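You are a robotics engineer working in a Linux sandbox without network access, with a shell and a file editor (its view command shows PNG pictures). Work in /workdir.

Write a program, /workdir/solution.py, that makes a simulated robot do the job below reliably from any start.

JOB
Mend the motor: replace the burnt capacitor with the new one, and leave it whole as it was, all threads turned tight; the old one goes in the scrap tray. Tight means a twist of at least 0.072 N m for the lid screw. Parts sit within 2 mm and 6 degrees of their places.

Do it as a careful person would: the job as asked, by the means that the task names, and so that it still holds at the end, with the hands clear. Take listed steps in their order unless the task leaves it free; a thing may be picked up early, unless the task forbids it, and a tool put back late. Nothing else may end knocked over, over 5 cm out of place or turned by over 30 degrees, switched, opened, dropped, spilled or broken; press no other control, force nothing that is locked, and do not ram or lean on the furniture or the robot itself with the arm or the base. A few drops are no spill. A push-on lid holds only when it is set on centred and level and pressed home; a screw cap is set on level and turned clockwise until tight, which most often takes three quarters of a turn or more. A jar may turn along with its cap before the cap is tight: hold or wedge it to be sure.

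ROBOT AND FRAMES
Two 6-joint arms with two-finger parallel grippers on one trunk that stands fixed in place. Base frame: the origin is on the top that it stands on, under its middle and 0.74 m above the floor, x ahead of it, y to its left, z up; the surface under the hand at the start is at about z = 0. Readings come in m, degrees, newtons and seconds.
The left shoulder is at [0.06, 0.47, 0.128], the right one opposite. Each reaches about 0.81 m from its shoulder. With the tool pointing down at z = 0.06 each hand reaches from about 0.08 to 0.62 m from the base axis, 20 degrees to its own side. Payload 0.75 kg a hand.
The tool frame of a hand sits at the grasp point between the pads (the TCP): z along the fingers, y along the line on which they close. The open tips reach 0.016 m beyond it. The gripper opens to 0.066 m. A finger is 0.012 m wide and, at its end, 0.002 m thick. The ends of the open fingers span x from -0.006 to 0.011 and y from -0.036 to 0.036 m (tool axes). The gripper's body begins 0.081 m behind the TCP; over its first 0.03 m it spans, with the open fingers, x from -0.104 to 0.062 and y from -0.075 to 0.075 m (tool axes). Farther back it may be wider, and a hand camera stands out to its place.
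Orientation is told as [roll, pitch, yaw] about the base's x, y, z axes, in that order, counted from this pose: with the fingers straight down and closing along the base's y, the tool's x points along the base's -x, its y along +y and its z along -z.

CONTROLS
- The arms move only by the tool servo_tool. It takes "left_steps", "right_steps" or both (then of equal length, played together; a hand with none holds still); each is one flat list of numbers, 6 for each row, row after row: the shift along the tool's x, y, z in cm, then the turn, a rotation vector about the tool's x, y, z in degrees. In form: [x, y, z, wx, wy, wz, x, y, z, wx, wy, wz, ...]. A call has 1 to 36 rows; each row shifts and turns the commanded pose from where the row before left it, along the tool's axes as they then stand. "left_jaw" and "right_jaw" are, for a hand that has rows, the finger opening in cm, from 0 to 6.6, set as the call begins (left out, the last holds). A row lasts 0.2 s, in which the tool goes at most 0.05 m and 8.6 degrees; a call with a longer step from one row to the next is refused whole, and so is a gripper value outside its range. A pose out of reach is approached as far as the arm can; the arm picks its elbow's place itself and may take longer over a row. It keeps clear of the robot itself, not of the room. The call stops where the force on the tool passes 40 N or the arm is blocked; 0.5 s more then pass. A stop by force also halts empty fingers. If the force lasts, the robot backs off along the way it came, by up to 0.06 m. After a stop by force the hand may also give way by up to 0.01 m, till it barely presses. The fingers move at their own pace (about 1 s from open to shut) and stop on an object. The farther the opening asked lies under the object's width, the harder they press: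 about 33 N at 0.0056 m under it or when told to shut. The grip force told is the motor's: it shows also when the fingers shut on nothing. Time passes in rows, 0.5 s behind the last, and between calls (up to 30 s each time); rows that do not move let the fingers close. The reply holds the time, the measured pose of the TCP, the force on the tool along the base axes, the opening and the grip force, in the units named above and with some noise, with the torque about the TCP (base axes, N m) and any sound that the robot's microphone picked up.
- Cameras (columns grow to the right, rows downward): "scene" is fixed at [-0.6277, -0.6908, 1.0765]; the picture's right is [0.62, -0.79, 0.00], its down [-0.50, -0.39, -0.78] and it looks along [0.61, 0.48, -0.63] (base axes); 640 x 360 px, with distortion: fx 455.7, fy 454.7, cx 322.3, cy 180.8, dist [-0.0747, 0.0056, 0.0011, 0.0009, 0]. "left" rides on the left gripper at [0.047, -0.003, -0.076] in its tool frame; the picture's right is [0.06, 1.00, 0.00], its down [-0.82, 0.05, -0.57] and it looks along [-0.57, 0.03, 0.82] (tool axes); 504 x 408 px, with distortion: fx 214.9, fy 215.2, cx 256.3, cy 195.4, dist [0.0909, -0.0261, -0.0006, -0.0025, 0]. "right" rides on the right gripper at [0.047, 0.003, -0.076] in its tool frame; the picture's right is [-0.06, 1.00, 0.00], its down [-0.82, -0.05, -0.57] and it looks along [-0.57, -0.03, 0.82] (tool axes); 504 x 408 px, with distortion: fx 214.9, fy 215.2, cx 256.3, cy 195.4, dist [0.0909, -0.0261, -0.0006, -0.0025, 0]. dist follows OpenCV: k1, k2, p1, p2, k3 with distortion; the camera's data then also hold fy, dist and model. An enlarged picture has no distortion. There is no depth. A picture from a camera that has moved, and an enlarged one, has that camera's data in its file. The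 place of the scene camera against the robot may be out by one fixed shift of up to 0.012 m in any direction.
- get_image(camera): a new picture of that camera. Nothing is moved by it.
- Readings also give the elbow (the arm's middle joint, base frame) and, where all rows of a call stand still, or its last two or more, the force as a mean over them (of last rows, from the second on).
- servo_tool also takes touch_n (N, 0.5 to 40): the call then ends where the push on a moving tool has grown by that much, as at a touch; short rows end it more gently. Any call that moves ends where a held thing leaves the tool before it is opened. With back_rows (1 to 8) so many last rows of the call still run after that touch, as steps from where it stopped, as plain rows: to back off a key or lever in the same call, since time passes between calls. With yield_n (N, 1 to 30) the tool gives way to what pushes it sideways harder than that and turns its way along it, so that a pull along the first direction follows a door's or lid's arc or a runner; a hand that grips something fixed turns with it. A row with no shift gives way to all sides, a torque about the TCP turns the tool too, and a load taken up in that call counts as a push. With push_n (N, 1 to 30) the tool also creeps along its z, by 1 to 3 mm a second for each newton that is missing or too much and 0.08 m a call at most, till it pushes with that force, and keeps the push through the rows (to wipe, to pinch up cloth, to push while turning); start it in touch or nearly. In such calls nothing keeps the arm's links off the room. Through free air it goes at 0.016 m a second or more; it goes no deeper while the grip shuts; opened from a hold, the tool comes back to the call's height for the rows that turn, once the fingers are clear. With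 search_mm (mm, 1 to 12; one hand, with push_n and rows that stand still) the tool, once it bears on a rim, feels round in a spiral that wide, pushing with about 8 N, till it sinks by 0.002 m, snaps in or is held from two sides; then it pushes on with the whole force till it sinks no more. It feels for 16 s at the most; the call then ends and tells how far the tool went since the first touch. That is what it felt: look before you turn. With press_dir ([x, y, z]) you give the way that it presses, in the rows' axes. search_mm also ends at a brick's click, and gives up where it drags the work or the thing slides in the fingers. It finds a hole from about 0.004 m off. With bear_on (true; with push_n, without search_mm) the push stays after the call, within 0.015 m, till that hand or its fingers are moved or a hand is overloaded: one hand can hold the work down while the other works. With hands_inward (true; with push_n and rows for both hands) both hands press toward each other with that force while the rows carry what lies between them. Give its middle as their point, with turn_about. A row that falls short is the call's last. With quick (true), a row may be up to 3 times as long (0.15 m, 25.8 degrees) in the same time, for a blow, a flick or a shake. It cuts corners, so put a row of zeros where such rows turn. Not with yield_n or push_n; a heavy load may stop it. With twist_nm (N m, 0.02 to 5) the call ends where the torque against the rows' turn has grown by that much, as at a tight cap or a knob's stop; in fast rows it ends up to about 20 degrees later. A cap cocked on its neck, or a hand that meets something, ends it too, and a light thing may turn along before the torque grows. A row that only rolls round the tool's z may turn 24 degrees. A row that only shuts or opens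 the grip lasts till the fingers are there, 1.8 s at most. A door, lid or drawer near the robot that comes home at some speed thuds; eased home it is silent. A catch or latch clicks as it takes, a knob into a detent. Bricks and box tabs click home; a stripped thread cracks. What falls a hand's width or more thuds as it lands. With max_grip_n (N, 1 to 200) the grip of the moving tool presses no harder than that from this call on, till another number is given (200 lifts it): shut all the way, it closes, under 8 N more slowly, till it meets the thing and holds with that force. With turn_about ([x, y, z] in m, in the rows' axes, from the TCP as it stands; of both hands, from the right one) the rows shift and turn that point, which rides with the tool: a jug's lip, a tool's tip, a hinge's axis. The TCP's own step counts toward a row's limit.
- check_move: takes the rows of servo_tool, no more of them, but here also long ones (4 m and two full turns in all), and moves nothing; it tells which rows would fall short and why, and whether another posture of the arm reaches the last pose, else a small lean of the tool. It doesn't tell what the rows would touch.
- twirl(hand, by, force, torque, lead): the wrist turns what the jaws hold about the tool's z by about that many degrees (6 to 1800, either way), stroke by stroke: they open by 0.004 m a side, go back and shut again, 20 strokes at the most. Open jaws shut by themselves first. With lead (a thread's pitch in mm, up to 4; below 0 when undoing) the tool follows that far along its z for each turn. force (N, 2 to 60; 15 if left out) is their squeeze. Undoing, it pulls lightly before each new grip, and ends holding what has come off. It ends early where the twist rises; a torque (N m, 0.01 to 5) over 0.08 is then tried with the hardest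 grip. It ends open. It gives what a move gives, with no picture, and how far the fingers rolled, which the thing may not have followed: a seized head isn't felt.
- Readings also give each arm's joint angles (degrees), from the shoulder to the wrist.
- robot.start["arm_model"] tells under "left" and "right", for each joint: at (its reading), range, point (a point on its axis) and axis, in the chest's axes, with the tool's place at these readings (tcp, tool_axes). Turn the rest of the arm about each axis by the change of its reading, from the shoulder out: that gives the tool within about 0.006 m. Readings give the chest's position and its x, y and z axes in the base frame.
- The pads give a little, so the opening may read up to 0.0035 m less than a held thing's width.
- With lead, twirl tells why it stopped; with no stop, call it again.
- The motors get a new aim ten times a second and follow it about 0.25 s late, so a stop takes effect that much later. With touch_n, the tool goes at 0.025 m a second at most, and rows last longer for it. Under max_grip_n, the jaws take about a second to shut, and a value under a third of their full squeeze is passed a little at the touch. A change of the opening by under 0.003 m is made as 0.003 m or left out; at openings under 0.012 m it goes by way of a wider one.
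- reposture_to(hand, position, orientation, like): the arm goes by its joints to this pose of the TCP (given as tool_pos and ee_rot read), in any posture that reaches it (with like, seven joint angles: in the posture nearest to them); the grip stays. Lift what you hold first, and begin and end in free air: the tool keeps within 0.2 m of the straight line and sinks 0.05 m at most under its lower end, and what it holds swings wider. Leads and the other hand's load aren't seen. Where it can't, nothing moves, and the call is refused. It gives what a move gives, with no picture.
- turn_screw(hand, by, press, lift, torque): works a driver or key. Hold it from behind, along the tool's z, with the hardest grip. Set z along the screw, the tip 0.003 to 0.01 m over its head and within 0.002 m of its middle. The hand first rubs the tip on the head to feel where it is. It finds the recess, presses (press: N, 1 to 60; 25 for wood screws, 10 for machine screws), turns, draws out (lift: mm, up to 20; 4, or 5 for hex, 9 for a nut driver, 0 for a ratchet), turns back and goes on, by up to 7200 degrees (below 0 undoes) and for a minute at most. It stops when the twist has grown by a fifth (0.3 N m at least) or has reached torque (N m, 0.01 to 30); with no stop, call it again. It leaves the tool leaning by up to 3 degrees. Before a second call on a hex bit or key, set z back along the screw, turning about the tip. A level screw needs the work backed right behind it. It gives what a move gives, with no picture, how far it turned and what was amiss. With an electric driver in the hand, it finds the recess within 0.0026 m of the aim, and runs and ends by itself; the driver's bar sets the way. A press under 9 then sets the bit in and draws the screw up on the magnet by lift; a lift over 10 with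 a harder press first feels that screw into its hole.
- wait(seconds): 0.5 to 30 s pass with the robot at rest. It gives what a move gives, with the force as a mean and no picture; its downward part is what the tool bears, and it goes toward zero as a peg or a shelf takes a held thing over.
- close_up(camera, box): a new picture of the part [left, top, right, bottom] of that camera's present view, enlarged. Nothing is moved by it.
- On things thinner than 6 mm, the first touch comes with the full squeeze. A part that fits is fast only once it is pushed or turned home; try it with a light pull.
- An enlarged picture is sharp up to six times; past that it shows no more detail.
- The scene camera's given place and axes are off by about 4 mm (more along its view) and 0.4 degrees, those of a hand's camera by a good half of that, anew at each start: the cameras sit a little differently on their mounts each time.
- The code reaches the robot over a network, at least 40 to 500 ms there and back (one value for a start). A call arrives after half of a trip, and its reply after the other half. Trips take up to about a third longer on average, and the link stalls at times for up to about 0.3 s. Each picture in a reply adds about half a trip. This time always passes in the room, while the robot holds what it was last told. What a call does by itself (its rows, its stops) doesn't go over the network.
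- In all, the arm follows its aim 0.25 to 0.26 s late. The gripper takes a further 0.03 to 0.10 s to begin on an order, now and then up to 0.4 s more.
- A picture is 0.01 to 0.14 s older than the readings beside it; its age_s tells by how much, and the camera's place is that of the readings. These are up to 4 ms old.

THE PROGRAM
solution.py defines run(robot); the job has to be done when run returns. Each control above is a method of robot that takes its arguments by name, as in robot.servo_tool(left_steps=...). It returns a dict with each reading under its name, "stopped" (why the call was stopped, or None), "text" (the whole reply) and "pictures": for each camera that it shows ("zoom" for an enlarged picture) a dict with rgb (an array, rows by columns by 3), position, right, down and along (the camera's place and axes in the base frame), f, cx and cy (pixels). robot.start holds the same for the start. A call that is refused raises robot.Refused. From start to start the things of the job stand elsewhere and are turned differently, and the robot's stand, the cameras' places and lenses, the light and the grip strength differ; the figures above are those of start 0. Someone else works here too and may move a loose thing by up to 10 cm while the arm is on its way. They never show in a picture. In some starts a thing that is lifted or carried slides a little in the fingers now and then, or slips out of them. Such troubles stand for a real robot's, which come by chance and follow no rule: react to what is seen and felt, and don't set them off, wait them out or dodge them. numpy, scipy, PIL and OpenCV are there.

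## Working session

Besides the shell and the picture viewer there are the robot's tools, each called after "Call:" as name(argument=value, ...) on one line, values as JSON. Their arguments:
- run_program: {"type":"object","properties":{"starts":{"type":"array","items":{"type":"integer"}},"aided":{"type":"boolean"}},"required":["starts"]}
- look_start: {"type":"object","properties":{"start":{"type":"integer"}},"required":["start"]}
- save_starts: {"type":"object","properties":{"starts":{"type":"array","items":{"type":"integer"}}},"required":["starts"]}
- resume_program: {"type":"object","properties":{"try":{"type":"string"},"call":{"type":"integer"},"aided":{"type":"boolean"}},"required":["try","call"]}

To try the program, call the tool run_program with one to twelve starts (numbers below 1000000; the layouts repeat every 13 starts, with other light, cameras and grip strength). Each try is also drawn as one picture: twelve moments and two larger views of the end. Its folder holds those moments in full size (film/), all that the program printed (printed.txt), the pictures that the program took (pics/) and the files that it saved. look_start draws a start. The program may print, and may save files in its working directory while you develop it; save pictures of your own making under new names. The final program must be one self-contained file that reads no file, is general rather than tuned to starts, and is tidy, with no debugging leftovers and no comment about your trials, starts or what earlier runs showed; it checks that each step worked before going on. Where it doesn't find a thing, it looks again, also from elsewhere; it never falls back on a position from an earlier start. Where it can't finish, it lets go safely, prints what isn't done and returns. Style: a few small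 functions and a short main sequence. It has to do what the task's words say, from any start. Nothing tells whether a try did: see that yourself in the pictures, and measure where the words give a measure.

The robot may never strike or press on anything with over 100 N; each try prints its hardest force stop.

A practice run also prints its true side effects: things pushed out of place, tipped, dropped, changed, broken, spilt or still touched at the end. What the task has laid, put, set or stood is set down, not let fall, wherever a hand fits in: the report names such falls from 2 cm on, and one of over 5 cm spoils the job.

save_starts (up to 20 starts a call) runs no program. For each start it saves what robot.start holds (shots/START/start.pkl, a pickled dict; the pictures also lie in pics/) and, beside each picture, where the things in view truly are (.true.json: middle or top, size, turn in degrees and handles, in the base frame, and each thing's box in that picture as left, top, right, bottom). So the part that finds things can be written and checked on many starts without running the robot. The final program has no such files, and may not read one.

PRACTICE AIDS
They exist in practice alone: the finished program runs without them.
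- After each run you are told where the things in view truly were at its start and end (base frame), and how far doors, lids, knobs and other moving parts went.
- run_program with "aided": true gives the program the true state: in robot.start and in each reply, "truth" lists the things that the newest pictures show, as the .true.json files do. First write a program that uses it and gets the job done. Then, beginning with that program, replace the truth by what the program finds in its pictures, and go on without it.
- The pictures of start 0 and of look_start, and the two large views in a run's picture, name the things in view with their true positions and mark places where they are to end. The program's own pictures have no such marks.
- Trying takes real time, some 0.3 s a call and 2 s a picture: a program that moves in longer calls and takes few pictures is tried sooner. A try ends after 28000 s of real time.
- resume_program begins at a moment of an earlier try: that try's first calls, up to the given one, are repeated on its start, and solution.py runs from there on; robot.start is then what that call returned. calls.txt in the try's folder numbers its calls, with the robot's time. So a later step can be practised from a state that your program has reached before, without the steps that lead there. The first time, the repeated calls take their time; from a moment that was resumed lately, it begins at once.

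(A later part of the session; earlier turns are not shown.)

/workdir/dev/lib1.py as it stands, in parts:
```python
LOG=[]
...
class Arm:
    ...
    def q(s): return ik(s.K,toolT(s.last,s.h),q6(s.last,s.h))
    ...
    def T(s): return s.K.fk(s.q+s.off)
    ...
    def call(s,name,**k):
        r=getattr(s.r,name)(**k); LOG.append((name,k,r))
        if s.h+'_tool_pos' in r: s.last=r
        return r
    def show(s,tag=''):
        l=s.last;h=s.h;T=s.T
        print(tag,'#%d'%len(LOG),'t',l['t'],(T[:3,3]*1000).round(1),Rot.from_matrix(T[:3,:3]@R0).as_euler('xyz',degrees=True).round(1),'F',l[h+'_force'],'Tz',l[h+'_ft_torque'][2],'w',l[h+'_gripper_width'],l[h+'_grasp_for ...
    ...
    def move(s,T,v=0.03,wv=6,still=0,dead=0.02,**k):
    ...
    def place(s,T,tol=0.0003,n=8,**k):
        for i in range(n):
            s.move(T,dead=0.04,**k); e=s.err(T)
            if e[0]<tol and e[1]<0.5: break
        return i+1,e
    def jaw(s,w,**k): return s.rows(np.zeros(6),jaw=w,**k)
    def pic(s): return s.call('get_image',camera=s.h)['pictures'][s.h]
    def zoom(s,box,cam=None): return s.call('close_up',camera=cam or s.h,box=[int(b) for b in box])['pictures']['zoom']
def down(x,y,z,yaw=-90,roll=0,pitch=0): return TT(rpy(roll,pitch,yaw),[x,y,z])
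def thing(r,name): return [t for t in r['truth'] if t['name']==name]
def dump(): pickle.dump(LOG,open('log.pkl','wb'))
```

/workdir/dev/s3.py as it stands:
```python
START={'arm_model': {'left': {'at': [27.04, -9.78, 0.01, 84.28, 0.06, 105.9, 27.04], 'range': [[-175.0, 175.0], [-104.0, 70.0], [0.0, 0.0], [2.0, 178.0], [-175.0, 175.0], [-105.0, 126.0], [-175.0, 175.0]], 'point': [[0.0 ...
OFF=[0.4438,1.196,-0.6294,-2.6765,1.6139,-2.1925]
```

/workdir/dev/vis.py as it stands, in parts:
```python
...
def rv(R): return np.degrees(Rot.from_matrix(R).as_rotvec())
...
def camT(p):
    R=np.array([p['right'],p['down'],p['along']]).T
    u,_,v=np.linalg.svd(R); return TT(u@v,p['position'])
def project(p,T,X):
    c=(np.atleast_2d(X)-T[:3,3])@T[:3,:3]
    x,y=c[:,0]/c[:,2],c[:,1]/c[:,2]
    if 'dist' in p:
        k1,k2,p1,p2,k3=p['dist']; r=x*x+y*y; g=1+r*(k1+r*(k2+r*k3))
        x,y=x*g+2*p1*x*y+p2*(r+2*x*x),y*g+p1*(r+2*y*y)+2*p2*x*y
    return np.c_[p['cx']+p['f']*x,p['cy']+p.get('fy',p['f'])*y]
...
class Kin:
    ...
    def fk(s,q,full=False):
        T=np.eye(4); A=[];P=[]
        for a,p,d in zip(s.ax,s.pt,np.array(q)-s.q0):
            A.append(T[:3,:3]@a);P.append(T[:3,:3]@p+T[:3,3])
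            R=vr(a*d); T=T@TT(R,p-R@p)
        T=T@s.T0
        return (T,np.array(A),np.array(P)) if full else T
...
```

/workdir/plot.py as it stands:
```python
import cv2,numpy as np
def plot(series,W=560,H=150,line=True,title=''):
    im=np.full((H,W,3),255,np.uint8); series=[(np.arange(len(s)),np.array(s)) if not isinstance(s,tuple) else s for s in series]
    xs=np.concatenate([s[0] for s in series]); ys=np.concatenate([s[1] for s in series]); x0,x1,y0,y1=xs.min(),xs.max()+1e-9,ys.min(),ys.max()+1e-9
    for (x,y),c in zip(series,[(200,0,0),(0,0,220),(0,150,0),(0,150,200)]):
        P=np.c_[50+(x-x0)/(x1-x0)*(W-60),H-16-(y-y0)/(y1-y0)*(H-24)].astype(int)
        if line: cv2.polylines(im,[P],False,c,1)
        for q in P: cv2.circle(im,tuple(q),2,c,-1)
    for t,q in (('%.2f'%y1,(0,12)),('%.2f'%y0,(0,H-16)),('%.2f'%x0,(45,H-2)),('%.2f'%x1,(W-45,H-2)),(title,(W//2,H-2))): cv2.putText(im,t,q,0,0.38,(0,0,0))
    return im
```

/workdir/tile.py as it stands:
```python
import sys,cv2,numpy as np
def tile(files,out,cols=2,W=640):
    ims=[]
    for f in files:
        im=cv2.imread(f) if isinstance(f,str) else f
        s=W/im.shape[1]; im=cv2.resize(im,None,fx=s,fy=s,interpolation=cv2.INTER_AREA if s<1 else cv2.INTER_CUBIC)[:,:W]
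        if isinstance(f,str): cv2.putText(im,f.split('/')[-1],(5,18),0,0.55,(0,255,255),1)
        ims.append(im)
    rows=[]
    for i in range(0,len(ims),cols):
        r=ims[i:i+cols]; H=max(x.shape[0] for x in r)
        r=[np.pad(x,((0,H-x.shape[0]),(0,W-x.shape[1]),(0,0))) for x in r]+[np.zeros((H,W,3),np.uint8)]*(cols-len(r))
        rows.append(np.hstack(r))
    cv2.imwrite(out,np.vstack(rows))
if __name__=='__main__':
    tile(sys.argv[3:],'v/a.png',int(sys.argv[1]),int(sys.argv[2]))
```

Call:
resume_program(try="006_start3", call=22, aided=true)

```text
start 3: the program ran to its end; ended at 228 s after 38 calls; force stops 0; side effects: none; picture: runs/007_start3/film.png
truly, at the start (base frame, m): terminal box lid middle [0.14, 0.1, 0.142], turned -90.0 degrees; new capacitor middle [0.156, -0.083, 0.034], turned -90.0 degrees; scrap top [0.273, 0.29, 0.004], turned -59.0 degrees; leaflet middle [0.469, 0.287, 0.133], turned -89.0 degrees; scrap tray middle [0.273, 0.29, 0.015], turned -59.0 degrees; returned motor middle [0.14, 0.092, 0.072], turned -90.0 degrees
truly, at the end (base frame, m): terminal box lid middle [0.14, 0.1, 0.142], turned -90.0 degrees; new capacitor middle [0.156, -0.083, 0.034], turned -90.0 degrees; lid screw middle [0.14, 0.146, 0.152], turned 57.0 degrees; scrap top [0.273, 0.29, 0.004], turned -59.0 degrees; returned motor middle [0.14, 0.092, 0.072], turned -90.0 degrees; scrap tray middle [0.273, 0.29, 0.015], turned -59.0 degrees; leaflet middle [0.469, 0.287, 0.133], turned -89.0 degrees; stubby screwdriver middle [-0.044, -0.109, 0.017], turned 71.0 degrees
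back #2 t 146.8 [138.1 147.  179.4] [  0.5   1.1 140. ] F [0.0, 0.2, -0.7] Tz 0.0 w 0.0178 0.1 
turn #3 t 151.2 [138.4 147.4 179.7] [-0.7  1.  79.8] F [-1.3, 0.0, 3.0] Tz 0.0 w 0.0079 32.5 
back #5 t 156.1 [138.5 147.4 179.7] [  0.4   1.2 140.3] F [-0.8, -0.5, 0.9] Tz 0.03 w 0.0168 0.0 
[([0.14, 0.146, 0.152], -178.0, 0, [0.135, 0.169])]
turn #7 t 160.3 [138.3 147.  179.9] [-0.8  1.1 79.4] F [-1.2, -0.7, 2.3] Tz 0.0 w 0.0079 32.8 
back #9 t 165.0 [138.4 147.7 180. ] [  0.4   1.  140.3] F [-0.7, 3.0, -2.1] Tz 0.01 w 0.0169 0.1 
[([0.14, 0.146, 0.152], 121.0, 0, [0.135, 0.169])]
turn #11 t 169.3 [138.6 146.9 180.5] [-0.8  1.  79.5] F [-0.5, -1.4, 2.3] Tz 0.01 w 0.0078 32.8 
back #13 t 174.0 [138.3 147.3 180.5] [  0.4   1.  140. ] F [-0.3, -1.4, -1.0] Tz 0.02 w 0.0168 0.1 
[([0.14, 0.146, 0.152], 62.0, 0, [0.135, 0.169])]
turn #15 t 178.2 [138.6 146.8 180.9] [-0.7  1.1 79.4] F [0.0, -0.2, 0.6] Tz 0.0 w 0.0078 32.8 
back #17 t 182.9 [138.3 147.3 181. ] [  0.4   1.1 140.1] F [-0.8, 0.2, -0.5] Tz 0.04 w 0.0168 0.1 
[([0.14, 0.146, 0.152], 3.0, 0, [0.135, 0.169])]
turn #19 t 187.3 [138.1 147.3 181.2] [-0.8  1.  79.2] F [-1.2, 1.6, 0.1] Tz 0.03 w 0.0079 33.2 
back #21 t 192.0 [138.3 147.7 181.4] [  0.4   1.  140.2] F [-0.6, 2.4, -1.0] Tz -0.01 w 0.0169 0.1 
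[([0.14, 0.146, 0.152], -58.0, 0, [0.135, 0.169])]
turn #23 t 196.2 [138.3 147.  182.1] [-0.8  1.  79.2] F [-0.7, 1.2, 0.0] Tz 0.01 w 0.0078 33.3 
back #25 t 201.1 [138.3 147.1 182.3] [  0.4   1.1 140.2] F [-0.7, 0.0, -1.6] Tz -0.01 w 0.0168 0.0 
[([0.14, 0.147, 0.152], -114.0, 0, [0.135, 0.169])]
turn #27 t 205.3 [138.5 147.1 182.5] [-0.7  1.  79.5] F [1.0, -0.8, 0.0] Tz -0.02 w 0.0074 33.0 
back #29 t 210.3 [138.4 147.5 182.6] [  0.4   1.1 140.1] F [0.4, 0.1, -1.3] Tz 0.05 w 0.0174 0.1 
[([0.14, 0.147, 0.152], -175.0, 0, [0.135, 0.169])]
turn #31 t 214.5 [138.  147.3 183.1] [-0.7  0.9 79.3] F [0.5, 0.6, -0.5] Tz 0.01 w 0.0073 32.8 
back #33 t 219.2 [138.4 147.2 183.4] [  0.4   1.1 140.4] F [0.2, 0.4, 0.1] Tz 0.04 w 0.0173 0.0 
[([0.14, 0.146, 0.152], 122.0, 0, [0.135, 0.169])]
turn #35 t 223.4 [138.4 147.2 183.8] [-0.6  1.  79.4] F [0.1, 1.1, 0.0] Tz 0.05 w 0.0074 32.9 
back #37 t 228.2 [138.3 147.5 184. ] [  0.5   1.  140.3] F [-0.9, 0.3, -1.5] Tz 0.01 w 0.0174 0.0 
[([0.14, 0.146, 0.152], 57.0, 0, [0.135, 0.169])]
```

```bash
cd /workdir; cat > dev/e.py <<'E'
def run(robot):
    L=Arm(robot,'left'); 
    L.move(down(0.14,0.22,0.33)); L.move(down(0.14,0.1,0.24),still=3)
    c=L.q.copy(); out=[]
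    sg=np.array([1,1,-1,1,1,1])
    def step(a,n,still=0):
        nonlocal c
        rows=[]
        for i in range(n):
            cn=c+sg*a/n; D=np.linalg.inv(L.K.fk(c))@L.K.fk(cn); c=cn; rows.append(np.r_[D[:3,3]*100,rv(D[:3,:3])])
        L.rows(rows+[np.zeros(6)]*still); out.append((a,n,still,c.copy(),L.q)); print(a,n,still,((c-L.q)*sg).round(2))
    step(1.5,6)
    for A,n in ((3,2),(3,4),(3,8),(3,16),(2,1),(2,4),(2,10)):
        step(-A,n); step(A,n)
    step(0,1,5)
    for i in range(14): step(-0.2,1)
    for i in range(10): step(0.3,3)
    step(-3,6); step(0,1);step(0,1,5);step(0,1,10)
    pickle.dump(out,open('fr.pkl','wb'))
E
cat dev/vis.py dev/lib1.py dev/e.py > solution.py
```

```text
(no output)
```

Call:
run_program(starts=[3,8])

```text
start 3: the program ran to its end; ended at 65 s after 46 calls; force stops 0; side effects: none; picture: runs/008_start3/film.png
truly, at the start (base frame, m): terminal box lid middle [0.14, 0.1, 0.142], turned -90.0 degrees; new capacitor middle [0.156, -0.083, 0.034], turned -90.0 degrees; scrap top [0.273, 0.29, 0.004], turned -59.0 degrees; leaflet middle [0.469, 0.287, 0.133], turned -89.0 degrees; scrap tray middle [0.273, 0.29, 0.015], turned -59.0 degrees; returned motor middle [0.14, 0.092, 0.072], turned -90.0 degrees
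truly, at the end (base frame, m): terminal box lid middle [0.14, 0.1, 0.142], turned -90.0 degrees; new capacitor middle [0.156, -0.083, 0.034], turned -90.0 degrees; scrap top [0.273, 0.29, 0.004], turned -59.0 degrees; returned motor middle [0.14, 0.092, 0.072], turned -90.0 degrees; scrap tray middle [0.273, 0.29, 0.015], turned -59.0 degrees; stubby screwdriver middle [-0.044, -0.109, 0.017], turned 71.0 degrees; leaflet middle [0.469, 0.287, 0.133], turned -89.0 degrees
1.5 6 0 [0.05 0.27 0.24 0.21 0.72 0.05]
-3 2 0 [-0.2  -2.13 -0.85 -0.42  0.04 -0.26]
3 2 0 [-0.07  0.18  0.18  0.35  0.58  0.15]
-3 4 0 [-0.27 -2.05 -0.8  -0.33  0.03 -0.12]
3 4 0 [0.03 0.32 0.47 0.11 0.88 0.04]
-3 8 0 [-0.16 -2.08 -0.8  -0.33  0.06 -0.12]
3 8 0 [0.04 0.03 0.08 0.05 0.56 0.04]
-3 16 0 [-0.15 -1.93 -0.57 -0.16  0.29 -0.01]
3 16 0 [-0.01  0.06  0.08  0.01  0.73  0.08]
-2 1 0 [-0.17 -1.9  -0.69 -0.49  0.2  -0.07]
2 1 0 [0.07 0.06 0.47 0.27 0.86 0.19]
-2 4 0 [-0.13 -1.9  -0.69 -0.41  0.32  0.17]
2 4 0 [0.02 0.08 0.15 0.15 0.61 0.13]
-2 10 0 [-0.18 -1.85 -0.89 -0.48 -0.05  0.23]
2 10 0 [-0.    0.12  0.23  0.15  0.64  0.2 ]
0 1 5 [-0.01  0.02  0.07  0.15  0.57  0.19]
-0.2 1 0 [-0.15 -0.15 -0.12 -0.05  0.36  0.05]
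-0.2 1 0 [-0.23 -0.38 -0.38 -0.25  0.13 -0.03]
-0.2 1 0 [-0.09 -0.61 -0.59 -0.44 -0.07  0.11]
-0.2 1 0 [-0.24 -0.74 -0.55 -0.11  0.32  0.01]
-0.2 1 0 [-0.14 -0.99 -0.79 -0.38  0.01  0.11]
-0.2 1 0 [-0.29 -1.14 -0.7  -0.09  0.15 -0.12]
-0.2 1 0 [-0.21 -1.39 -0.9  -0.26 -0.11  0.06]
-0.2 1 0 [-0.2  -1.58 -0.76 -0.07  0.12 -0.  ]
-0.2 1 0 [-0.16 -1.77 -0.96 -0.26 -0.1   0.14]
-0.2 1 0 [-0.18 -1.89 -0.67 -0.07  0.2   0.14]
-0.2 1 0 [-0.3  -1.92 -0.63 -0.19  0.19  0.02]
-0.2 1 0 [-0.1  -2.09 -0.78 -0.39  0.02  0.22]
-0.2 1 0 [-0.28 -2.16 -0.96 -0.2  -0.2   0.06]
-0.2 1 0 [-0.14 -1.83 -0.51 -0.37  0.44  0.19]
0.3 3 0 [-0.01 -1.48 -0.21 -0.07  0.7   0.32]
0.3 3 0 [ 0.09 -1.16  0.09 -0.11  0.69  0.41]
0.3 3 0 [ 0.02 -0.86  0.22  0.19  0.81  0.25]
0.3 3 0 [ 0.03 -0.57  0.26  0.1   0.77  0.34]
0.3 3 0 [ 0.09 -0.27  0.08  0.01  0.51  0.38]
0.3 3 0 [ 0.08 -0.01  0.04 -0.11  0.53  0.25]
0.3 3 0 [ 0.02  0.06 -0.12 -0.09  0.44  0.16]
0.3 3 0 [-0.03  0.28  0.04  0.21  0.69  0.12]
0.3 3 0 [-0.   -0.   -0.17  0.13  0.38  0.1 ]
0.3 3 0 [-0.04  0.12  0.04  0.03  0.7   0.03]
-3 6 0 [-0.26 -2.01 -0.82 -0.3   0.02 -0.22]
0 1 0 [-0.23 -1.98 -0.78 -0.3   0.03 -0.19]
0 1 5 [-0.2  -1.85 -0.62 -0.32  0.16 -0.17]
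0 1 10 [-0.17 -1.76 -0.59 -0.32  0.11 -0.14]

start 8: the program ran to its end; ended at 68 s after 46 calls; force stops 0; side effects: none; picture: runs/008_start8/film.png
truly, at the start (base frame, m): terminal box lid middle [0.14, 0.1, 0.142], turned -90.0 degrees; new capacitor middle [0.156, -0.083, 0.034], turned -90.0 degrees; scrap top [0.176, 0.309, 0.004], turned -87.0 degrees; leaflet middle [0.364, 0.444, 0.133], turned -94.0 degrees; scrap tray middle [0.176, 0.309, 0.015], turned -87.0 degrees; returned motor middle [0.14, 0.092, 0.072], turned -90.0 degrees
truly, at the end (base frame, m): terminal box lid middle [0.14, 0.1, 0.142], turned -90.0 degrees; new capacitor middle [0.156, -0.083, 0.034], turned -90.0 degrees; scrap top [0.176, 0.309, 0.004], turned -87.0 degrees; returned motor middle [0.14, 0.092, 0.072], turned -90.0 degrees; scrap tray middle [0.176, 0.309, 0.015], turned -87.0 degrees; stubby screwdriver middle [-0.021, -0.127, 0.017], turned 93.0 degrees; leaflet middle [0.364, 0.444, 0.133], turned -94.0 degrees
1.5 6 0 [ 0.3   0.14  0.03 -0.18  0.56  0.38]
-3 2 0 [-0.27 -2.25 -1.3  -0.52 -0.32 -0.03]
3 2 0 [ 0.1  -0.04 -0.13 -0.09  0.61  0.09]
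-3 4 0 [-0.2  -2.22 -1.44 -0.54 -0.39  0.04]
3 4 0 [ 0.2   0.06  0.01 -0.08  0.63  0.59]
-3 8 0 [-0.17 -1.91 -0.98 -0.68 -0.07  0.06]
3 8 0 [ 0.02 -0.25 -0.23  0.08  0.35  0.01]
-3 16 0 [-0.19 -2.05 -1.07 -0.47 -0.07 -0.26]
3 16 0 [0.05 0.07 0.09 0.01 0.74 0.05]
-2 1 0 [-0.28 -1.92 -1.06 -0.59 -0.17 -0.09]
2 1 0 [ 0.27 -0.1  -0.1  -0.15  0.47  0.15]
-2 4 0 [-0.3  -2.   -1.16 -0.49 -0.17 -0.3 ]
2 4 0 [ 0.07 -0.02  0.09 -0.07  0.7   0.26]
-2 10 0 [-0.02 -1.92 -1.01 -0.63  0.07  0.17]
2 10 0 [ 0.1  -0.02 -0.06 -0.19  0.64  0.08]
0 1 5 [ 0.07 -0.03 -0.15 -0.21  0.65  0.15]
-0.2 1 0 [-0.1  -0.22 -0.35 -0.41  0.44 -0.12]
-0.2 1 0 [-0.16 -0.48 -0.66 -0.39  0.13 -0.17]
-0.2 1 0 [-0.1  -0.68 -0.84 -0.6   0.04 -0.11]
-0.2 1 0 [-0.09 -0.86 -0.98 -0.59 -0.18 -0.18]
-0.2 1 0 [-0.28 -1.12 -1.23 -0.23 -0.06 -0.33]
-0.2 1 0 [-0.22 -1.27 -1.21 -0.41 -0.19 -0.27]
-0.2 1 0 [-0.05 -1.42 -0.79 -0.51  0.19 -0.08]
-0.2 1 0 [-0.07 -1.65 -0.97 -0.7   0.04 -0.11]
-0.2 1 0 [-0.08 -1.77 -0.75 -0.51  0.27 -0.09]
-0.2 1 0 [-0.03 -1.94 -0.93 -0.71  0.06 -0.14]
-0.2 1 0 [-0.2  -2.02 -0.97 -0.49 -0.12 -0.29]
-0.2 1 0 [-0.01 -2.05 -1.2  -0.65 -0.2   0.3 ]
-0.2 1 0 [-0.14 -2.1  -1.18 -0.46 -0.23  0.18]
-0.2 1 0 [-0.01 -1.95 -0.96 -0.63 -0.05  0.31]
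0.3 3 0 [ 0.04 -1.66 -0.71 -0.33  0.21  0.37]
0.3 3 0 [ 0.24 -1.29 -0.32 -0.37  0.65  0.65]
0.3 3 0 [ 0.04 -1.   -0.11 -0.15  0.75  0.45]
0.3 3 0 [ 0.13 -0.66 -0.15 -0.12  0.51  0.02]
0.3 3 0 [ 0.09 -0.41 -0.36 -0.14  0.38  0.18]
0.3 3 0 [ 0.03 -0.3  -0.59  0.03  0.01  0.2 ]
0.3 3 0 [ 0.04 -0.07 -0.36 -0.28  0.29  0.18]
0.3 3 0 [ 0.12 -0.07 -0.18 -0.13  0.45  0.23]
0.3 3 0 [ 0.03 -0.12 -0.34 -0.05  0.2   0.12]
0.3 3 0 [-0.03 -0.16 -0.44 -0.01  0.1   0.03]
-3 6 0 [-0.25 -2.2  -1.57 -0.42 -0.46 -0.01]
0 1 0 [-0.18 -2.02 -1.32 -0.46 -0.19  0.06]
0 1 5 [-0.17 -1.99 -1.27 -0.46 -0.18  0.06]
0 1 10 [-0.19 -1.86 -1.05 -0.36 -0.07  0.05]
```

```bash
cd /workdir; python3 -c "
import pickle,numpy as np,cv2
from plot import *
ims=[]
for s in (3,8):
    o=pickle.load(open(f'runs/008_start{s}/fr.pkl','rb')); sg=np.array([1,1,-1,1,1,1]); E=np.array([(c-q)*sg for a,n,st,c,q in o])
    ims.append(np.vstack([plot([E[:,j]],title='j%d'%j) for j in range(6)]))
cv2.imwrite('v/a.png',np.hstack(ims))
"
```

```text
(no output)
```

View /workdir/v/a.png

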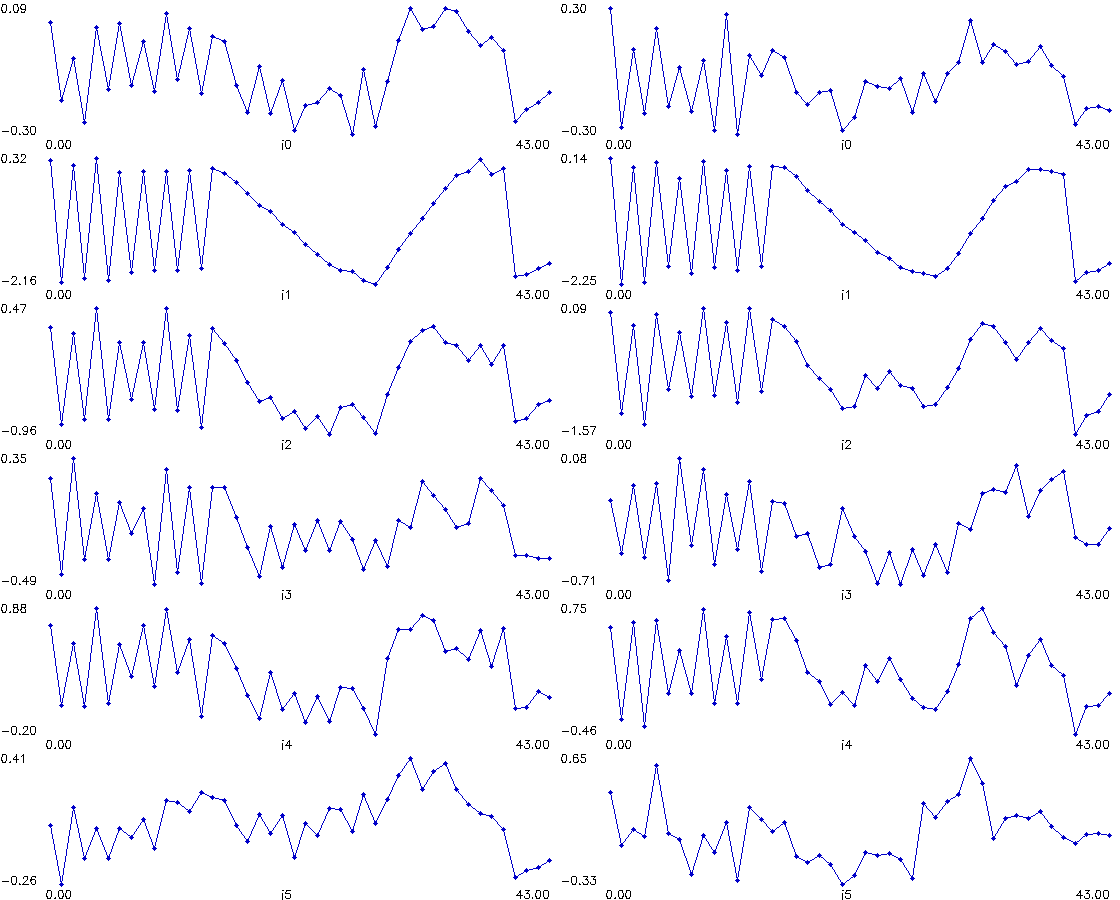

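```bash
cd /workdir; tail -3 runs/007_start3/calls.txt; sed -i 's/^PLAY=.*/PLAY=np.array([0.08,0.9,0.36,0.15,0.22,0.08])/' dev/lib1.py
cat >> dev/lib1.py <<'E'
def roll(a,dz=0,pre=0):
    n=int(np.ceil(abs(a)/23.9)); return [np.zeros(6)]*pre+[np.array([0,0,dz*100/n,0,0,a/n])]*n
def tr(L,*names):
    r=L.call('get_image',camera=L.h)
    print('  truth',[(t['name'],t['centre'],t['yaw'],t['tilt'],t['foot_top_z']) for t in r.get('truth',[]) if t['name'] in names])
    return r['pictures'][L.h]
E
cat > dev/e.py <<'E'
def run(robot):
  try:
    L=Arm(robot,'left',START); L.off=np.array(OFF); y0=0.1
    L.call('wait',seconds=0.5)
    L.move(down(0.14,y0+0.046,0.205,140))
    L.move(down(0.14,y0-0.046,0.205,140),v=0.01)
    for z in (0.19,0.1795):
        print(L.place(down(0.14,y0-0.046,z,140),tol=0.0006,n=4,v=0.003)); L.show(z)
    for k in range(6):
        L.rows(roll(-300,0,4),jaw=0); L.show('turn')
        if k==5: break
        L.rows(roll(300,-0.0003,3),jaw=0.017)
    L.jaw(0.02); L.move(down(0.14,y0-0.046,0.205,80),jaw=0.066); 
    L.rows(roll(170))
    L.move(down(0.14,y0,0.2),v=0.01); tr(L,'lid screw')
    L.place(down(0.14,y0,0.185),tol=0.0006,n=4,v=0.003); L.show()
    L.place(down(0.14,y0,0.152),tol=0.001,n=2,v=0.005); L.show()
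    L.jaw(0.0); L.show('grip'); tr(L,'lid screw','terminal box lid')
    L.move(down(0.14,y0,0.162),v=0.002); L.show('lift'); tr(L,'lid screw','terminal box lid')
    L.move(down(0.14,y0,0.21),v=0.005); L.show('lift'); tr(L,'lid screw','terminal box lid','burnt capacitor')
    L.move(down(0.28,y0-0.09,0.21),v=0.015); L.move(down(0.28,y0-0.09,0.045),v=0.015); L.show()
    L.move(down(0.28,y0-0.09,0.02),v=0.003,touch_n=6); L.show('down'); tr(L,'lid screw','terminal box lid')
    L.jaw(0.066); L.show(); L.move(down(0.28,y0-0.09,0.1),v=0.01); tr(L,'lid screw','terminal box lid');  L.move(down(0.28,y0-0.09,0.22))
    for p,o in (([0.14,0.03,0.22],-90),([0.14,0.02,0.18],-90),([0.17,0.0,0.19],-180),([0.13,0.0,0.19],0),([0.14,0.0,0.19],90),([0.14,0.01,0.19],-90)):
        if o==0: L.rows(roll(-90))
        if o==-90: L.rows(roll(0.1 if p[2]!=0.19 else 90))
        L.move(down(p[0],y0+p[1],p[2],o),still=2,wv=8); L.pic(); L.zoom([146,60,366,240]); L.show()
  finally: dump()
E
cat dev/vis.py dev/lib1.py dev/s3.py dev/e.py > solution.py
```

```text
58 227.4 s servo_tool
59 228.2 s servo_tool
60 228.2 s close_up
```

Call:
resume_program(try="007_start3", call=35, aided=true)

```text
start 3: the program ran to its end; ended at 285 s after 67 calls; force stops 0; side effects: none; picture: runs/009_start3/film.png
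truly, at the start (base frame, m): terminal box lid middle [0.14, 0.1, 0.142], turned -90.0 degrees; new capacitor middle [0.156, -0.083, 0.034], turned -90.0 degrees; scrap top [0.273, 0.29, 0.004], turned -59.0 degrees; leaflet middle [0.469, 0.287, 0.133], turned -89.0 degrees; scrap tray middle [0.273, 0.29, 0.015], turned -59.0 degrees; returned motor middle [0.14, 0.092, 0.072], turned -90.0 degrees
truly, at the end (base frame, m): terminal box lid middle [0.281, 0.01, 0.02], turned -90.0 degrees; new capacitor middle [0.156, -0.083, 0.034], turned -90.0 degrees; burnt capacitor middle [0.14, 0.114, 0.14], turned -90.0 degrees; returned motor middle [0.14, 0.092, 0.072], turned -90.0 degrees; scrap tray middle [0.273, 0.29, 0.015], turned -59.0 degrees; stubby screwdriver middle [-0.044, -0.109, 0.017], turned 71.0 degrees; leaflet middle [0.469, 0.287, 0.133], turned -89.0 degrees
0.4 100.3 184.6] [  0.2   0.2 -89.8] F [-0.5, 3.9, -1.8] Tz 0.04 w 0.066 0.1 
 #31 t 242.9 [140.4 100.6 150. ] [  0.2   0.1 -90.2] F [1.5, -5.3, 1.5] Tz -0.03 w 0.066 0.0 
grip #32 t 244.4 [139.1 100.8 149.6] [ -0.1   0.1 -90.4] F [-0.5, -2.6, -0.2] Tz 0.06 w 0.055 33.0 
  truth [('terminal box lid', [0.141, 0.1, 0.142], -90.0, 0, [0.122, 0.162]), ('lid screw', [0.14, 0.146, 0.152], 60.0, 0, [0.135, 0.169]), ('lid screw', [0.14, 0.054, 0.152], -125.0, 0, [0.135, 0.169])]
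lift #34 t 246.4 [141.  100.2 161.5] [  0.2   0.4 -89.9] F [-0.4, 0.5, -3.2] Tz 0.02 w 0.055 33.0 
  truth [('terminal box lid', [0.142, 0.1, 0.154], -89.0, 0, [0.134, 0.174]), ('lid screw', [0.141, 0.146, 0.161], 60.0, 0, [0.144, 0.178]), ('lid screw', [0.142, 0.054, 0.161], -126.0, 0, [0.144, 0.178])]
lift #36 t 249.1 [139.4 100.5 208.6] [ -0.3  -0.  -90. ] F [-0.2, -1.7, -4.1] Tz 0.01 w 0.055 32.7 
  truth [('terminal box lid', [0.14, 0.1, 0.201], -90.0, 1, [0.18, 0.221]), ('lid screw', [0.139, 0.146, 0.208], 60.0, 1, [0.191, 0.225]), ('lid screw', [0.14, 0.054, 0.208], -126.0, 1, [0.191, 0.225])]
 #39 t 255.2 [280.4   8.1  45.8] [ -0.1  -0.3 -90.5] F [1.5, -0.7, 1.7] Tz -0.01 w 0.055 33.3 
down #40 t 257.8 [278.5  11.4  25.9] [ -0.1   0.4 -90.1] F [-3.1, 5.2, -1.1] Tz -0.01 w 0.055 32.8 stopped in row 9 (left hand): the force on the tool changed by as much as was asked; the commanded pose now lies on the row's line, as far along as the tool got
  truth [('terminal box lid', [0.281, 0.01, 0.021], -90.0, 1, [0.0, 0.042]), ('lid screw', [0.28, 0.055, 0.029], 60.0, 1, [0.011, 0.046]), ('lid screw', [0.28, -0.037, 0.027], -126.0, 1, [0.01, 0.044])]
 #42 t 258.8 [278.1  11.8  26.7] [ -0.3   0.7 -90.1] F [-3.5, 5.4, -1.7] Tz 0.06 w 0.066 0.1 
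  truth [('terminal box lid', [0.281, 0.01, 0.02], -90.0, 0, [0.0, 0.04]), ('lid screw', [0.28, 0.055, 0.027], 60.0, 0, [0.01, 0.044]), ('lid screw', [0.28, -0.036, 0.027], -126.0, 0, [0.01, 0.044])]
 #49 t 265.6 [139.5 130.  221. ] [  0.3   0.1 -90.2] F [1.8, -4.9, 2.0] Tz -0.02 w 0.066 0.0 
 #53 t 267.8 [140.2 119.7 181.1] [ -0.1  -0.2 -90.1] F [-0.3, -1.0, 2.0] Tz -0.02 w 0.066 0.0 
 #56 t 271.4 [169.5 101.1 188. ] [  -0.3    0.  -179.9] F [-2.4, 4.5, -1.8] Tz 0.02 w 0.066 0.2 
 #60 t 276.3 [129.2  98.7 189.7] [ 0.1 -0.4  1. ] F [1.4, -4.4, 0.9] Tz -0.03 w 0.066 0.1 
 #63 t 279.9 [139.6  99.3 191.6] [ 0.4  0.4 89.8] F [-0.2, -1.4, -0.8] Tz -0.03 w 0.066 0.0 
 #67 t 284.9 [139.9 111.4 188. ] [  0.1   0.7 -90.1] F [2.8, -5.3, 1.1] Tz -0.01 w 0.066 0.2
```

```bash
cd /workdir; head -14 runs/009_start3/printed.txt | cut -c1-150; ls runs/009_start3/pics/*.png | xargs -n1 basename | tr '\n' ' '; Z=($(ls runs/009_start3/pics/*zoom.png)); P=($(ls runs/009_start3/pics/*left.png)); python3 tile.py 3 500 ${Z[@]: -6} ${P[@]: -11:1} ${P[@]: -9:1} ${P[@]: -7:1}
```

```text
(2, (np.float64(0.0005881946653067632), np.float64(0.08338761879698776)))
0.19 #5 t 180.7 [139.9  53.5 190.2] [ -0.   -0.1 140. ] F [1.3, -4.5, 1.7] Tz -0.01 w 0.0178 0.1 
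(4, (np.float64(0.001184747557520706), np.float64(0.08666932401151385)))
0.1795 #9 t 184.8 [140.2  54.7 178.5] [ -0.   -0.1 140. ] F [-0.7, 4.5, -1.4] Tz 0.04 w 0.0178 0.2 
turn #10 t 189.1 [139.   53.3 178.8] [ 0.2 -0.4 78.9] F [-0.8, 0.7, 0.3] Tz -0.06 w 0.0073 32.9 
turn #12 t 197.2 [139.   53.2 179.4] [ 0.2 -0.5 79.3] F [0.0, 1.0, 5.0] Tz -0.02 w 0.0074 32.8 
turn #14 t 205.8 [138.7  52.9 179.1] [ 0.  -0.5 79.4] F [-0.5, 0.8, 0.8] Tz -0.03 w 0.0078 32.9 
turn #16 t 214.1 [138.6  52.7 179. ] [ 0.1 -0.4 79.1] F [-0.2, -0.3, 0.2] Tz 0.0 w 0.0078 33.2 
turn #18 t 222.2 [138.5  53.1 179. ] [ 0.1 -0.5 79. ] F [0.0, 2.5, -0.7] Tz 0.0 w 0.0078 33.0 
turn #20 t 230.3 [138.4  52.7 178.6] [ 0.2 -0.5 79. ] F [-0.1, 0.1, 0.9] Tz -0.01 w 0.0078 33.1 
  truth [('lid screw', [0.14, 0.146, 0.152], 60.0, 0, [0.135, 0.169]), ('lid screw', [0.14, 0.054, 0.152], -125.0, 0, [0.135, 0.169])]
 #29 t 240.2 [140.4 100.3 184.6] [  0.2   0.2 -89.8] F [-0.5, 3.9, -1.8] Tz 0.04 w 0.066 0.1 
 #31 t 242.9 [140.4 100.6 150. ] [  0.2   0.1 -90.2] F [1.5, -5.3, 1.5] Tz -0.03 w 0.066 0.0 
grip #32 t 244.4 [139.1 100.8 149.6] [ -0.1   0.1 -90.4] F [-0.5, -2.6, -0.2] Tz 0.06 w 0.055 33.0 
076_left.png 085_left.png 087_left.png 089_left.png 094_left.png 097_left.png 102_left.png 103_zoom.png 106_left.png 107_zoom.png 109_left.png 110_zoom.png 113_left.png 114_zoom.png 117_left.png 118_zoom.png 121_left.png 122_zoom.png 
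```

View /workdir/v/a.png

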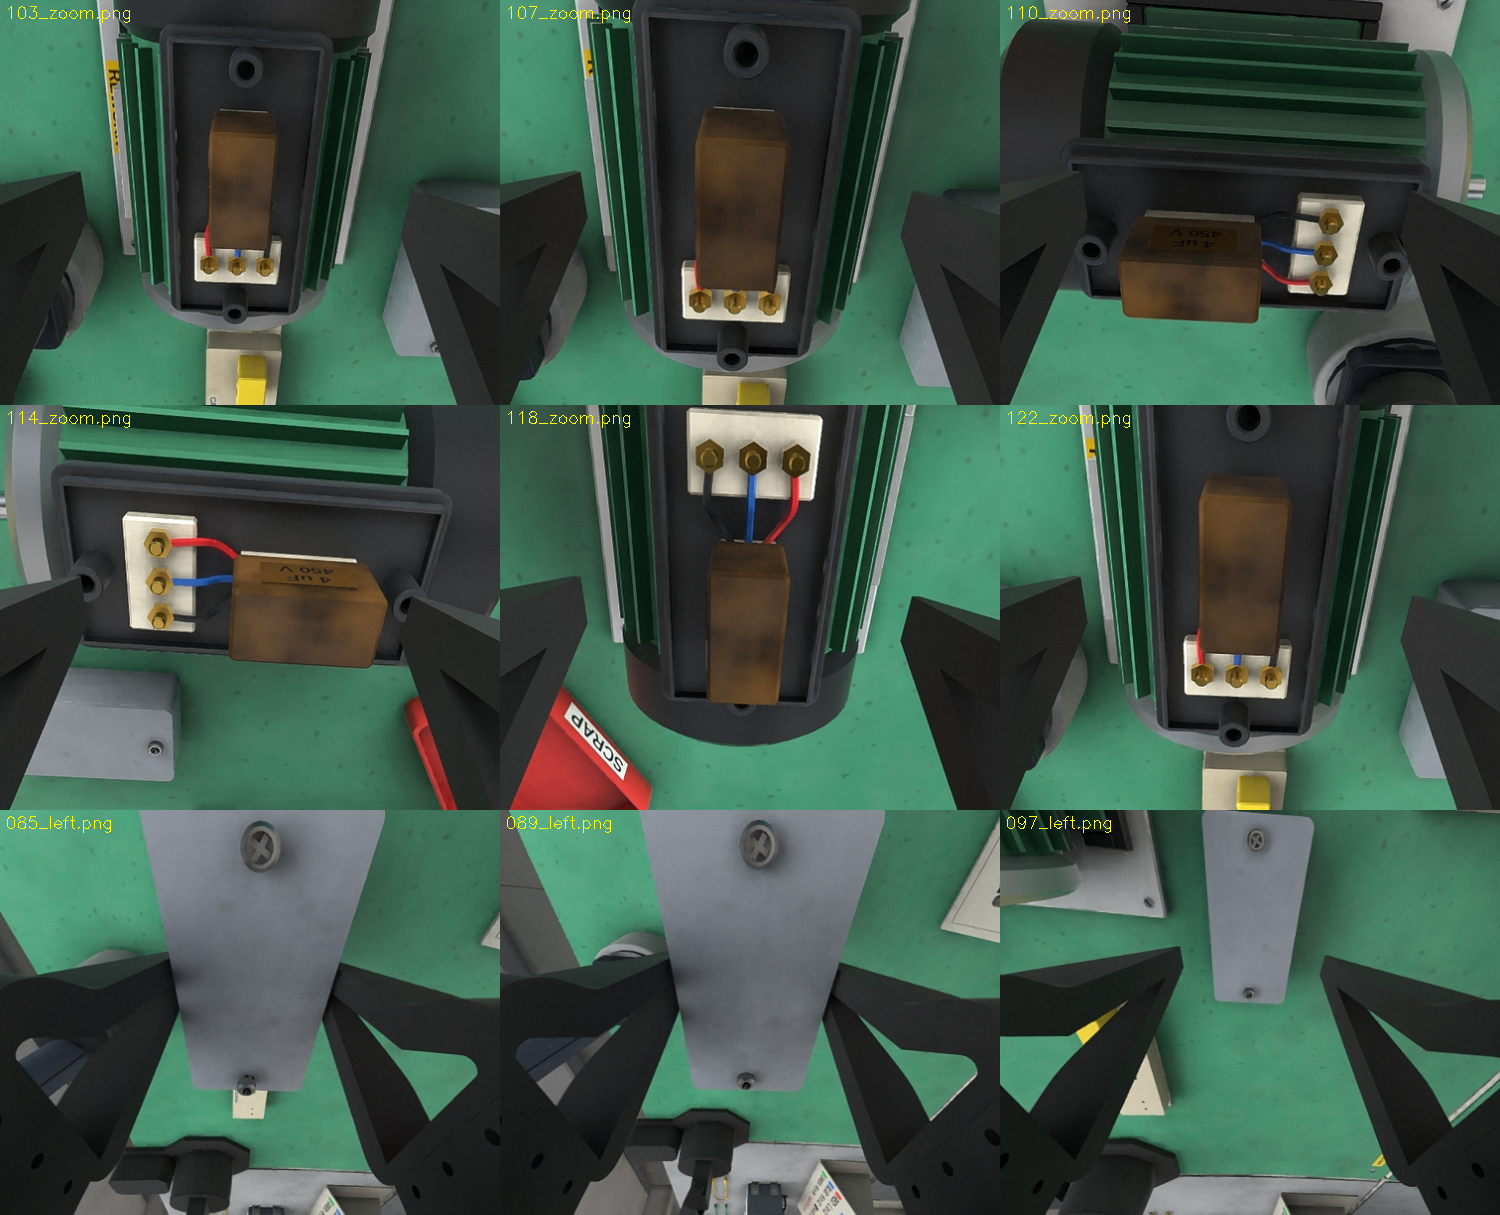

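```bash
cd /workdir; tail -4 runs/009_start3/calls.txt
cat > dev/e.py <<'E'
def run(robot):
  try:
    L=Arm(robot,'left',START); L.off=np.array(OFF); y0=0.1
    L.call('wait',seconds=0.5)
    tr(L,'burnt capacitor'); print(thing(LOG[-1][2],'burnt capacitor'))
    L.place(down(0.139,y0+0.0115,0.18),tol=0.0006,n=3,v=0.003,jaw=0.034); L.show()
    L.place(down(0.139,y0+0.0115,0.152),tol=0.001,n=2,v=0.005); L.show()
    L.jaw(0.0); L.show('grip'); tr(L,'burnt capacitor')
    for i in range(12):
        L.rows([[0,0,-0.1,0,0,0]]*3); L.show('pull')
        if L.T[2,3]>0.168: break
    tr(L,'burnt capacitor')
    L.move(down(0.14,y0+0.03,0.2),v=0.005); tr(L,'burnt capacitor'); L.zoom([176,60,336,220])
    L.move(down(0.2,-0.02,0.22)); L.show()
    R=Arm(robot,'right',START); R.last=L.last
    R.move(down(0.35,-0.3,0.25,60,0,-30));R.move(down(0.27,-0.11,0.17,120,0,-55),still=2); R.show()
    p=R.pic(); u=project(p,camT(p),[0.2,-0.02,0.2])[0]; print(u); R.zoom([u[0]-50,u[1]-45,u[0]+50,u[1]+45])
    R.move(down(0.35,-0.3,0.25,60,0,-30)); L.last=R.last
    L.move(down(0.26,0.27,0.22)); tr(L,'scrap tray')
    L.move(down(0.26,0.27,0.06,-60),v=0.015); L.show(); tr(L,'burnt capacitor')
    L.move(down(0.26,0.27,0.02,-60),v=0.002,touch_n=8); L.show('down'); tr(L,'burnt capacitor')
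    L.jaw(0.034); tr(L,'burnt capacitor'); L.move(down(0.26,0.27,0.1,-60),v=0.01); tr(L,'burnt capacitor'); L.zoom([176,60,336,220])
    L.move(down(0.24,0.25,0.22))
    for p,o in (([0.14,0.03,0.22],-90),([0.14,0.014,0.17],-90),([0.14,0.014,0.17],-180),([0.14,0.014,0.17],-90),([0.14,0.014,0.17],0),([0.14,0.014,0.17],-90)):
        L.move(down(p[0],y0+p[1],p[2],o),still=2,wv=8,jaw=0.066); L.pic(); L.zoom([176,60,336,200]); L.show()
  finally: dump()
E
cat dev/vis.py dev/lib1.py dev/s3.py dev/e.py > solution.py
```

```text
99 281.5 s servo_tool
100 284.9 s servo_tool
101 284.9 s get_image
102 285.0 s close_up
```

Call:
resume_program(try="009_start3", call=102, aided=true)

```text
start 3: the program ran to its end; ended at 351 s after 60 calls; force stops 0; side effects: none; picture: runs/010_start3/film.png
truly, at the start (base frame, m): terminal box lid middle [0.14, 0.1, 0.142], turned -90.0 degrees; new capacitor middle [0.156, -0.083, 0.034], turned -90.0 degrees; scrap top [0.273, 0.29, 0.004], turned -59.0 degrees; leaflet middle [0.469, 0.287, 0.133], turned -89.0 degrees; scrap tray middle [0.273, 0.29, 0.015], turned -59.0 degrees; returned motor middle [0.14, 0.092, 0.072], turned -90.0 degrees
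truly, at the end (base frame, m): terminal box lid middle [0.281, 0.01, 0.02], turned -90.0 degrees; new capacitor middle [0.156, -0.083, 0.034], turned -90.0 degrees; lid screw middle [0.28, 0.055, 0.027], turned 60.0 degrees; lid screw middle [0.28, -0.036, 0.027], turned -126.0 degrees; returned motor middle [0.14, 0.093, 0.072], turned -90.0 degrees; scrap tray middle [0.273, 0.29, 0.015], turned -59.0 degrees; stubby screwdriver middle [-0.044, -0.109, 0.017], turned 71.0 degrees; leaflet middle [0.469, 0.287, 0.133], turned -89.0 degrees
8 
pull #13 t 297.9 [138.5 111.6 151.8] [ -0.2   1.1 -90. ] F [0.0, -5.5, -19.4] Tz -0.01 w 0.0188 32.9 
pull #14 t 299.1 [138.6 111.9 152.6] [ -0.3   1.6 -90. ] F [0.0, -4.1, -23.8] Tz 0.0 w 0.0188 33.3 
pull #15 t 300.2 [138.5 112.4 153.8] [ -0.3   1.8 -90.1] F [-0.7, -2.9, -23.8] Tz 0.01 w 0.0188 33.1 
pull #16 t 301.4 [139.  112.8 159.2] [ -0.4   2.4 -90. ] F [-0.1, 0.7, -2.9] Tz 0.05 w 0.0188 33.3 heard: pop
pull #17 t 302.6 [140.1 113.  161.8] [ -0.3   2.4 -89.9] F [0.4, -0.5, -3.5] Tz 0.01 w 0.0188 32.5 
pull #18 t 303.7 [140.1 112.7 164.5] [ -0.4   2.4 -89.8] F [0.4, 0.2, -3.2] Tz -0.03 w 0.0188 33.0 
pull #19 t 304.9 [140.4 112.9 167.8] [ -0.4   2.5 -89.8] F [0.2, -0.1, -2.7] Tz -0.01 w 0.0188 33.0 
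pull #20 t 306.0 [140.3 113.3 170.2] [ -0.4   2.5 -89.8] F [0.4, -1.0, -3.8] Tz -0.05 w 0.0188 33.1 
  truth [('burnt capacitor', [0.141, 0.117, 0.158], -90.0, 1, [0.141, 0.175])]
  truth [('burnt capacitor', [0.141, 0.133, 0.204], -90.0, 4, [0.186, 0.221])]
 #25 t 310.0 [198.3 -19.8 219.8] [  0.2  -0.  -90.2] F [-2.7, 7.7, -4.5] Tz 0.0 w 0.0188 33.2 
 #27 t 316.1 [ 270.5 -110.   167.9] [ -0.1 -54.2 120.3] F [-3.4, -2.8, -1.0] Tz -0.07 w 0.066 0.0 
[278.2387 225.1431]
  truth [('scrap tray', [0.273, 0.29, 0.015], -59.0, 0, [0.0, 0.03])]
 #33 t 324.5 [261.5 271.1  60.4] [  0.2   0.  -60.3] F [0.7, -0.9, 2.4] Tz 0.03 w 0.0188 33.4 
  truth [('burnt capacitor', [0.262, 0.272, 0.046], -60.0, 1, [0.029, 0.063])]
down #35 t 328.3 [259.9 270.5  34.6] [ -0.1   0.  -59.6] F [-0.5, 0.0, -0.7] Tz -0.02 w 0.0188 33.1 stopped in row 16 (left hand): the force on the tool changed by as much as was asked; the commanded pose now lies on the row's line, as far along as the tool got
  truth [('burnt capacitor', [0.261, 0.271, 0.021], -59.0, 1, [0.004, 0.038])]
  truth [('burnt capacitor', [0.261, 0.271, 0.021], -59.0, 0, [0.004, 0.037])]
  truth [('burnt capacitor', [0.261, 0.271, 0.021], -59.0, 0, [0.004, 0.037])]
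 #45 t 335.3 [140.4 130.2 218.8] [  0.6   0.6 -90.1] F [-0.9, 4.1, -2.7] Tz 0.03 w 0.0658 0.1 
 #48 t 336.8 [137.8 112.7 169.6] [ -0.3  -0.1 -90.2] F [-1.2, 0.9, 1.5] Tz -0.01 w 0.0658 0.0 
 #51 t 340.4 [142.3 114.8 169.4] [  -0.1    0.3 -179.6] F [1.3, -4.3, 0.1] Tz 0.0 w 0.0658 0.1 
 #54 t 343.9 [139.1 112.1 171.4] [ -0.1  -0.5 -90.4] F [0.6, -3.1, -0.8] Tz 0.0 w 0.0658 0.1 
 #57 t 347.4 [140.1 116.  168.5] [ 0.4  0.1 -0.1] F [0.2, -1.6, 1.7] Tz 0.01 w 0.0658 0.1 
 #60 t 351.0 [140.3 113.4 169.9] [ -0.   -0.1 -90. ] F [-1.3, 3.7, -1.4] Tz 0.02 w 0.0658 0.0
```

```bash
cd /workdir; head -14 runs/010_start3/printed.txt | cut -c1-190; Z=($(ls runs/010_start3/pics/*zoom.png)); P=($(ls runs/010_start3/pics/*left.png)); python3 tile.py 3 500 ${Z[@]:0:6} ${Z[@]:7:1} ${P[@]:1:1} ${P[@]:3:1}
```

```text
  truth [('burnt capacitor', [0.14, 0.114, 0.14], -90.0, 0, [0.123, 0.156])]
[{'name': 'burnt capacitor', 'centre': [0.14, 0.114, 0.14], 'size': [0.038, 0.02, 0.033], 'yaw': -90.0, 'tilt': 0, 'foot_top_z': [0.123, 0.156]}]
 #5 t 289.1 [138.4 111.2 180. ] [ -0.2   0.1 -90.2] F [-0.9, 3.7, -2.5] Tz 0.0 w 0.034 0.1 
 #6 t 290.8 [139.6 111.3 152.8] [  0.3  -0.2 -90. ] F [0.0, 0.0, 2.2] Tz -0.03 w 0.034 0.1 
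grip #7 t 291.8 [138.4 111.4 151.4] [  0.1  -0.  -90.1] F [-1.4, 3.0, 4.2] Tz 0.01 w 0.0188 32.7 
  truth [('burnt capacitor', [0.14, 0.114, 0.14], -90.0, 1, [0.123, 0.156])]
pull #9 t 293.0 [138.4 111.4 151.4] [  0.1  -0.  -90.1] F [-0.1, 0.5, -3.6] Tz 0.05 w 0.0188 32.6 
pull #10 t 294.2 [138.4 111.3 151.4] [  0.1   0.3 -90. ] F [-1.1, -1.6, -7.4] Tz 0.04 w 0.0188 32.9 
pull #11 t 295.4 [138.5 111.3 151.5] [ -0.    0.6 -90. ] F [-0.8, -1.9, -13.1] Tz 0.01 w 0.0188 33.0 
pull #12 t 296.7 [138.5 111.3 151.5] [ -0.2   0.9 -90. ] F [-0.7, -4.1, -16.7] Tz 0.02 w 0.0188 32.8 
pull #13 t 297.9 [138.5 111.6 151.8] [ -0.2   1.1 -90. ] F [0.0, -5.5, -19.4] Tz -0.01 w 0.0188 32.9 
pull #14 t 299.1 [138.6 111.9 152.6] [ -0.3   1.6 -90. ] F [0.0, -4.1, -23.8] Tz 0.0 w 0.0188 33.3 
pull #15 t 300.2 [138.5 112.4 153.8] [ -0.3   1.8 -90.1] F [-0.7, -2.9, -23.8] Tz 0.01 w 0.0188 33.1 
pull #16 t 301.4 [139.  112.8 159.2] [ -0.4   2.4 -90. ] F [-0.1, 0.7, -2.9] Tz 0.05 w 0.0188 33.3 heard: pop
```

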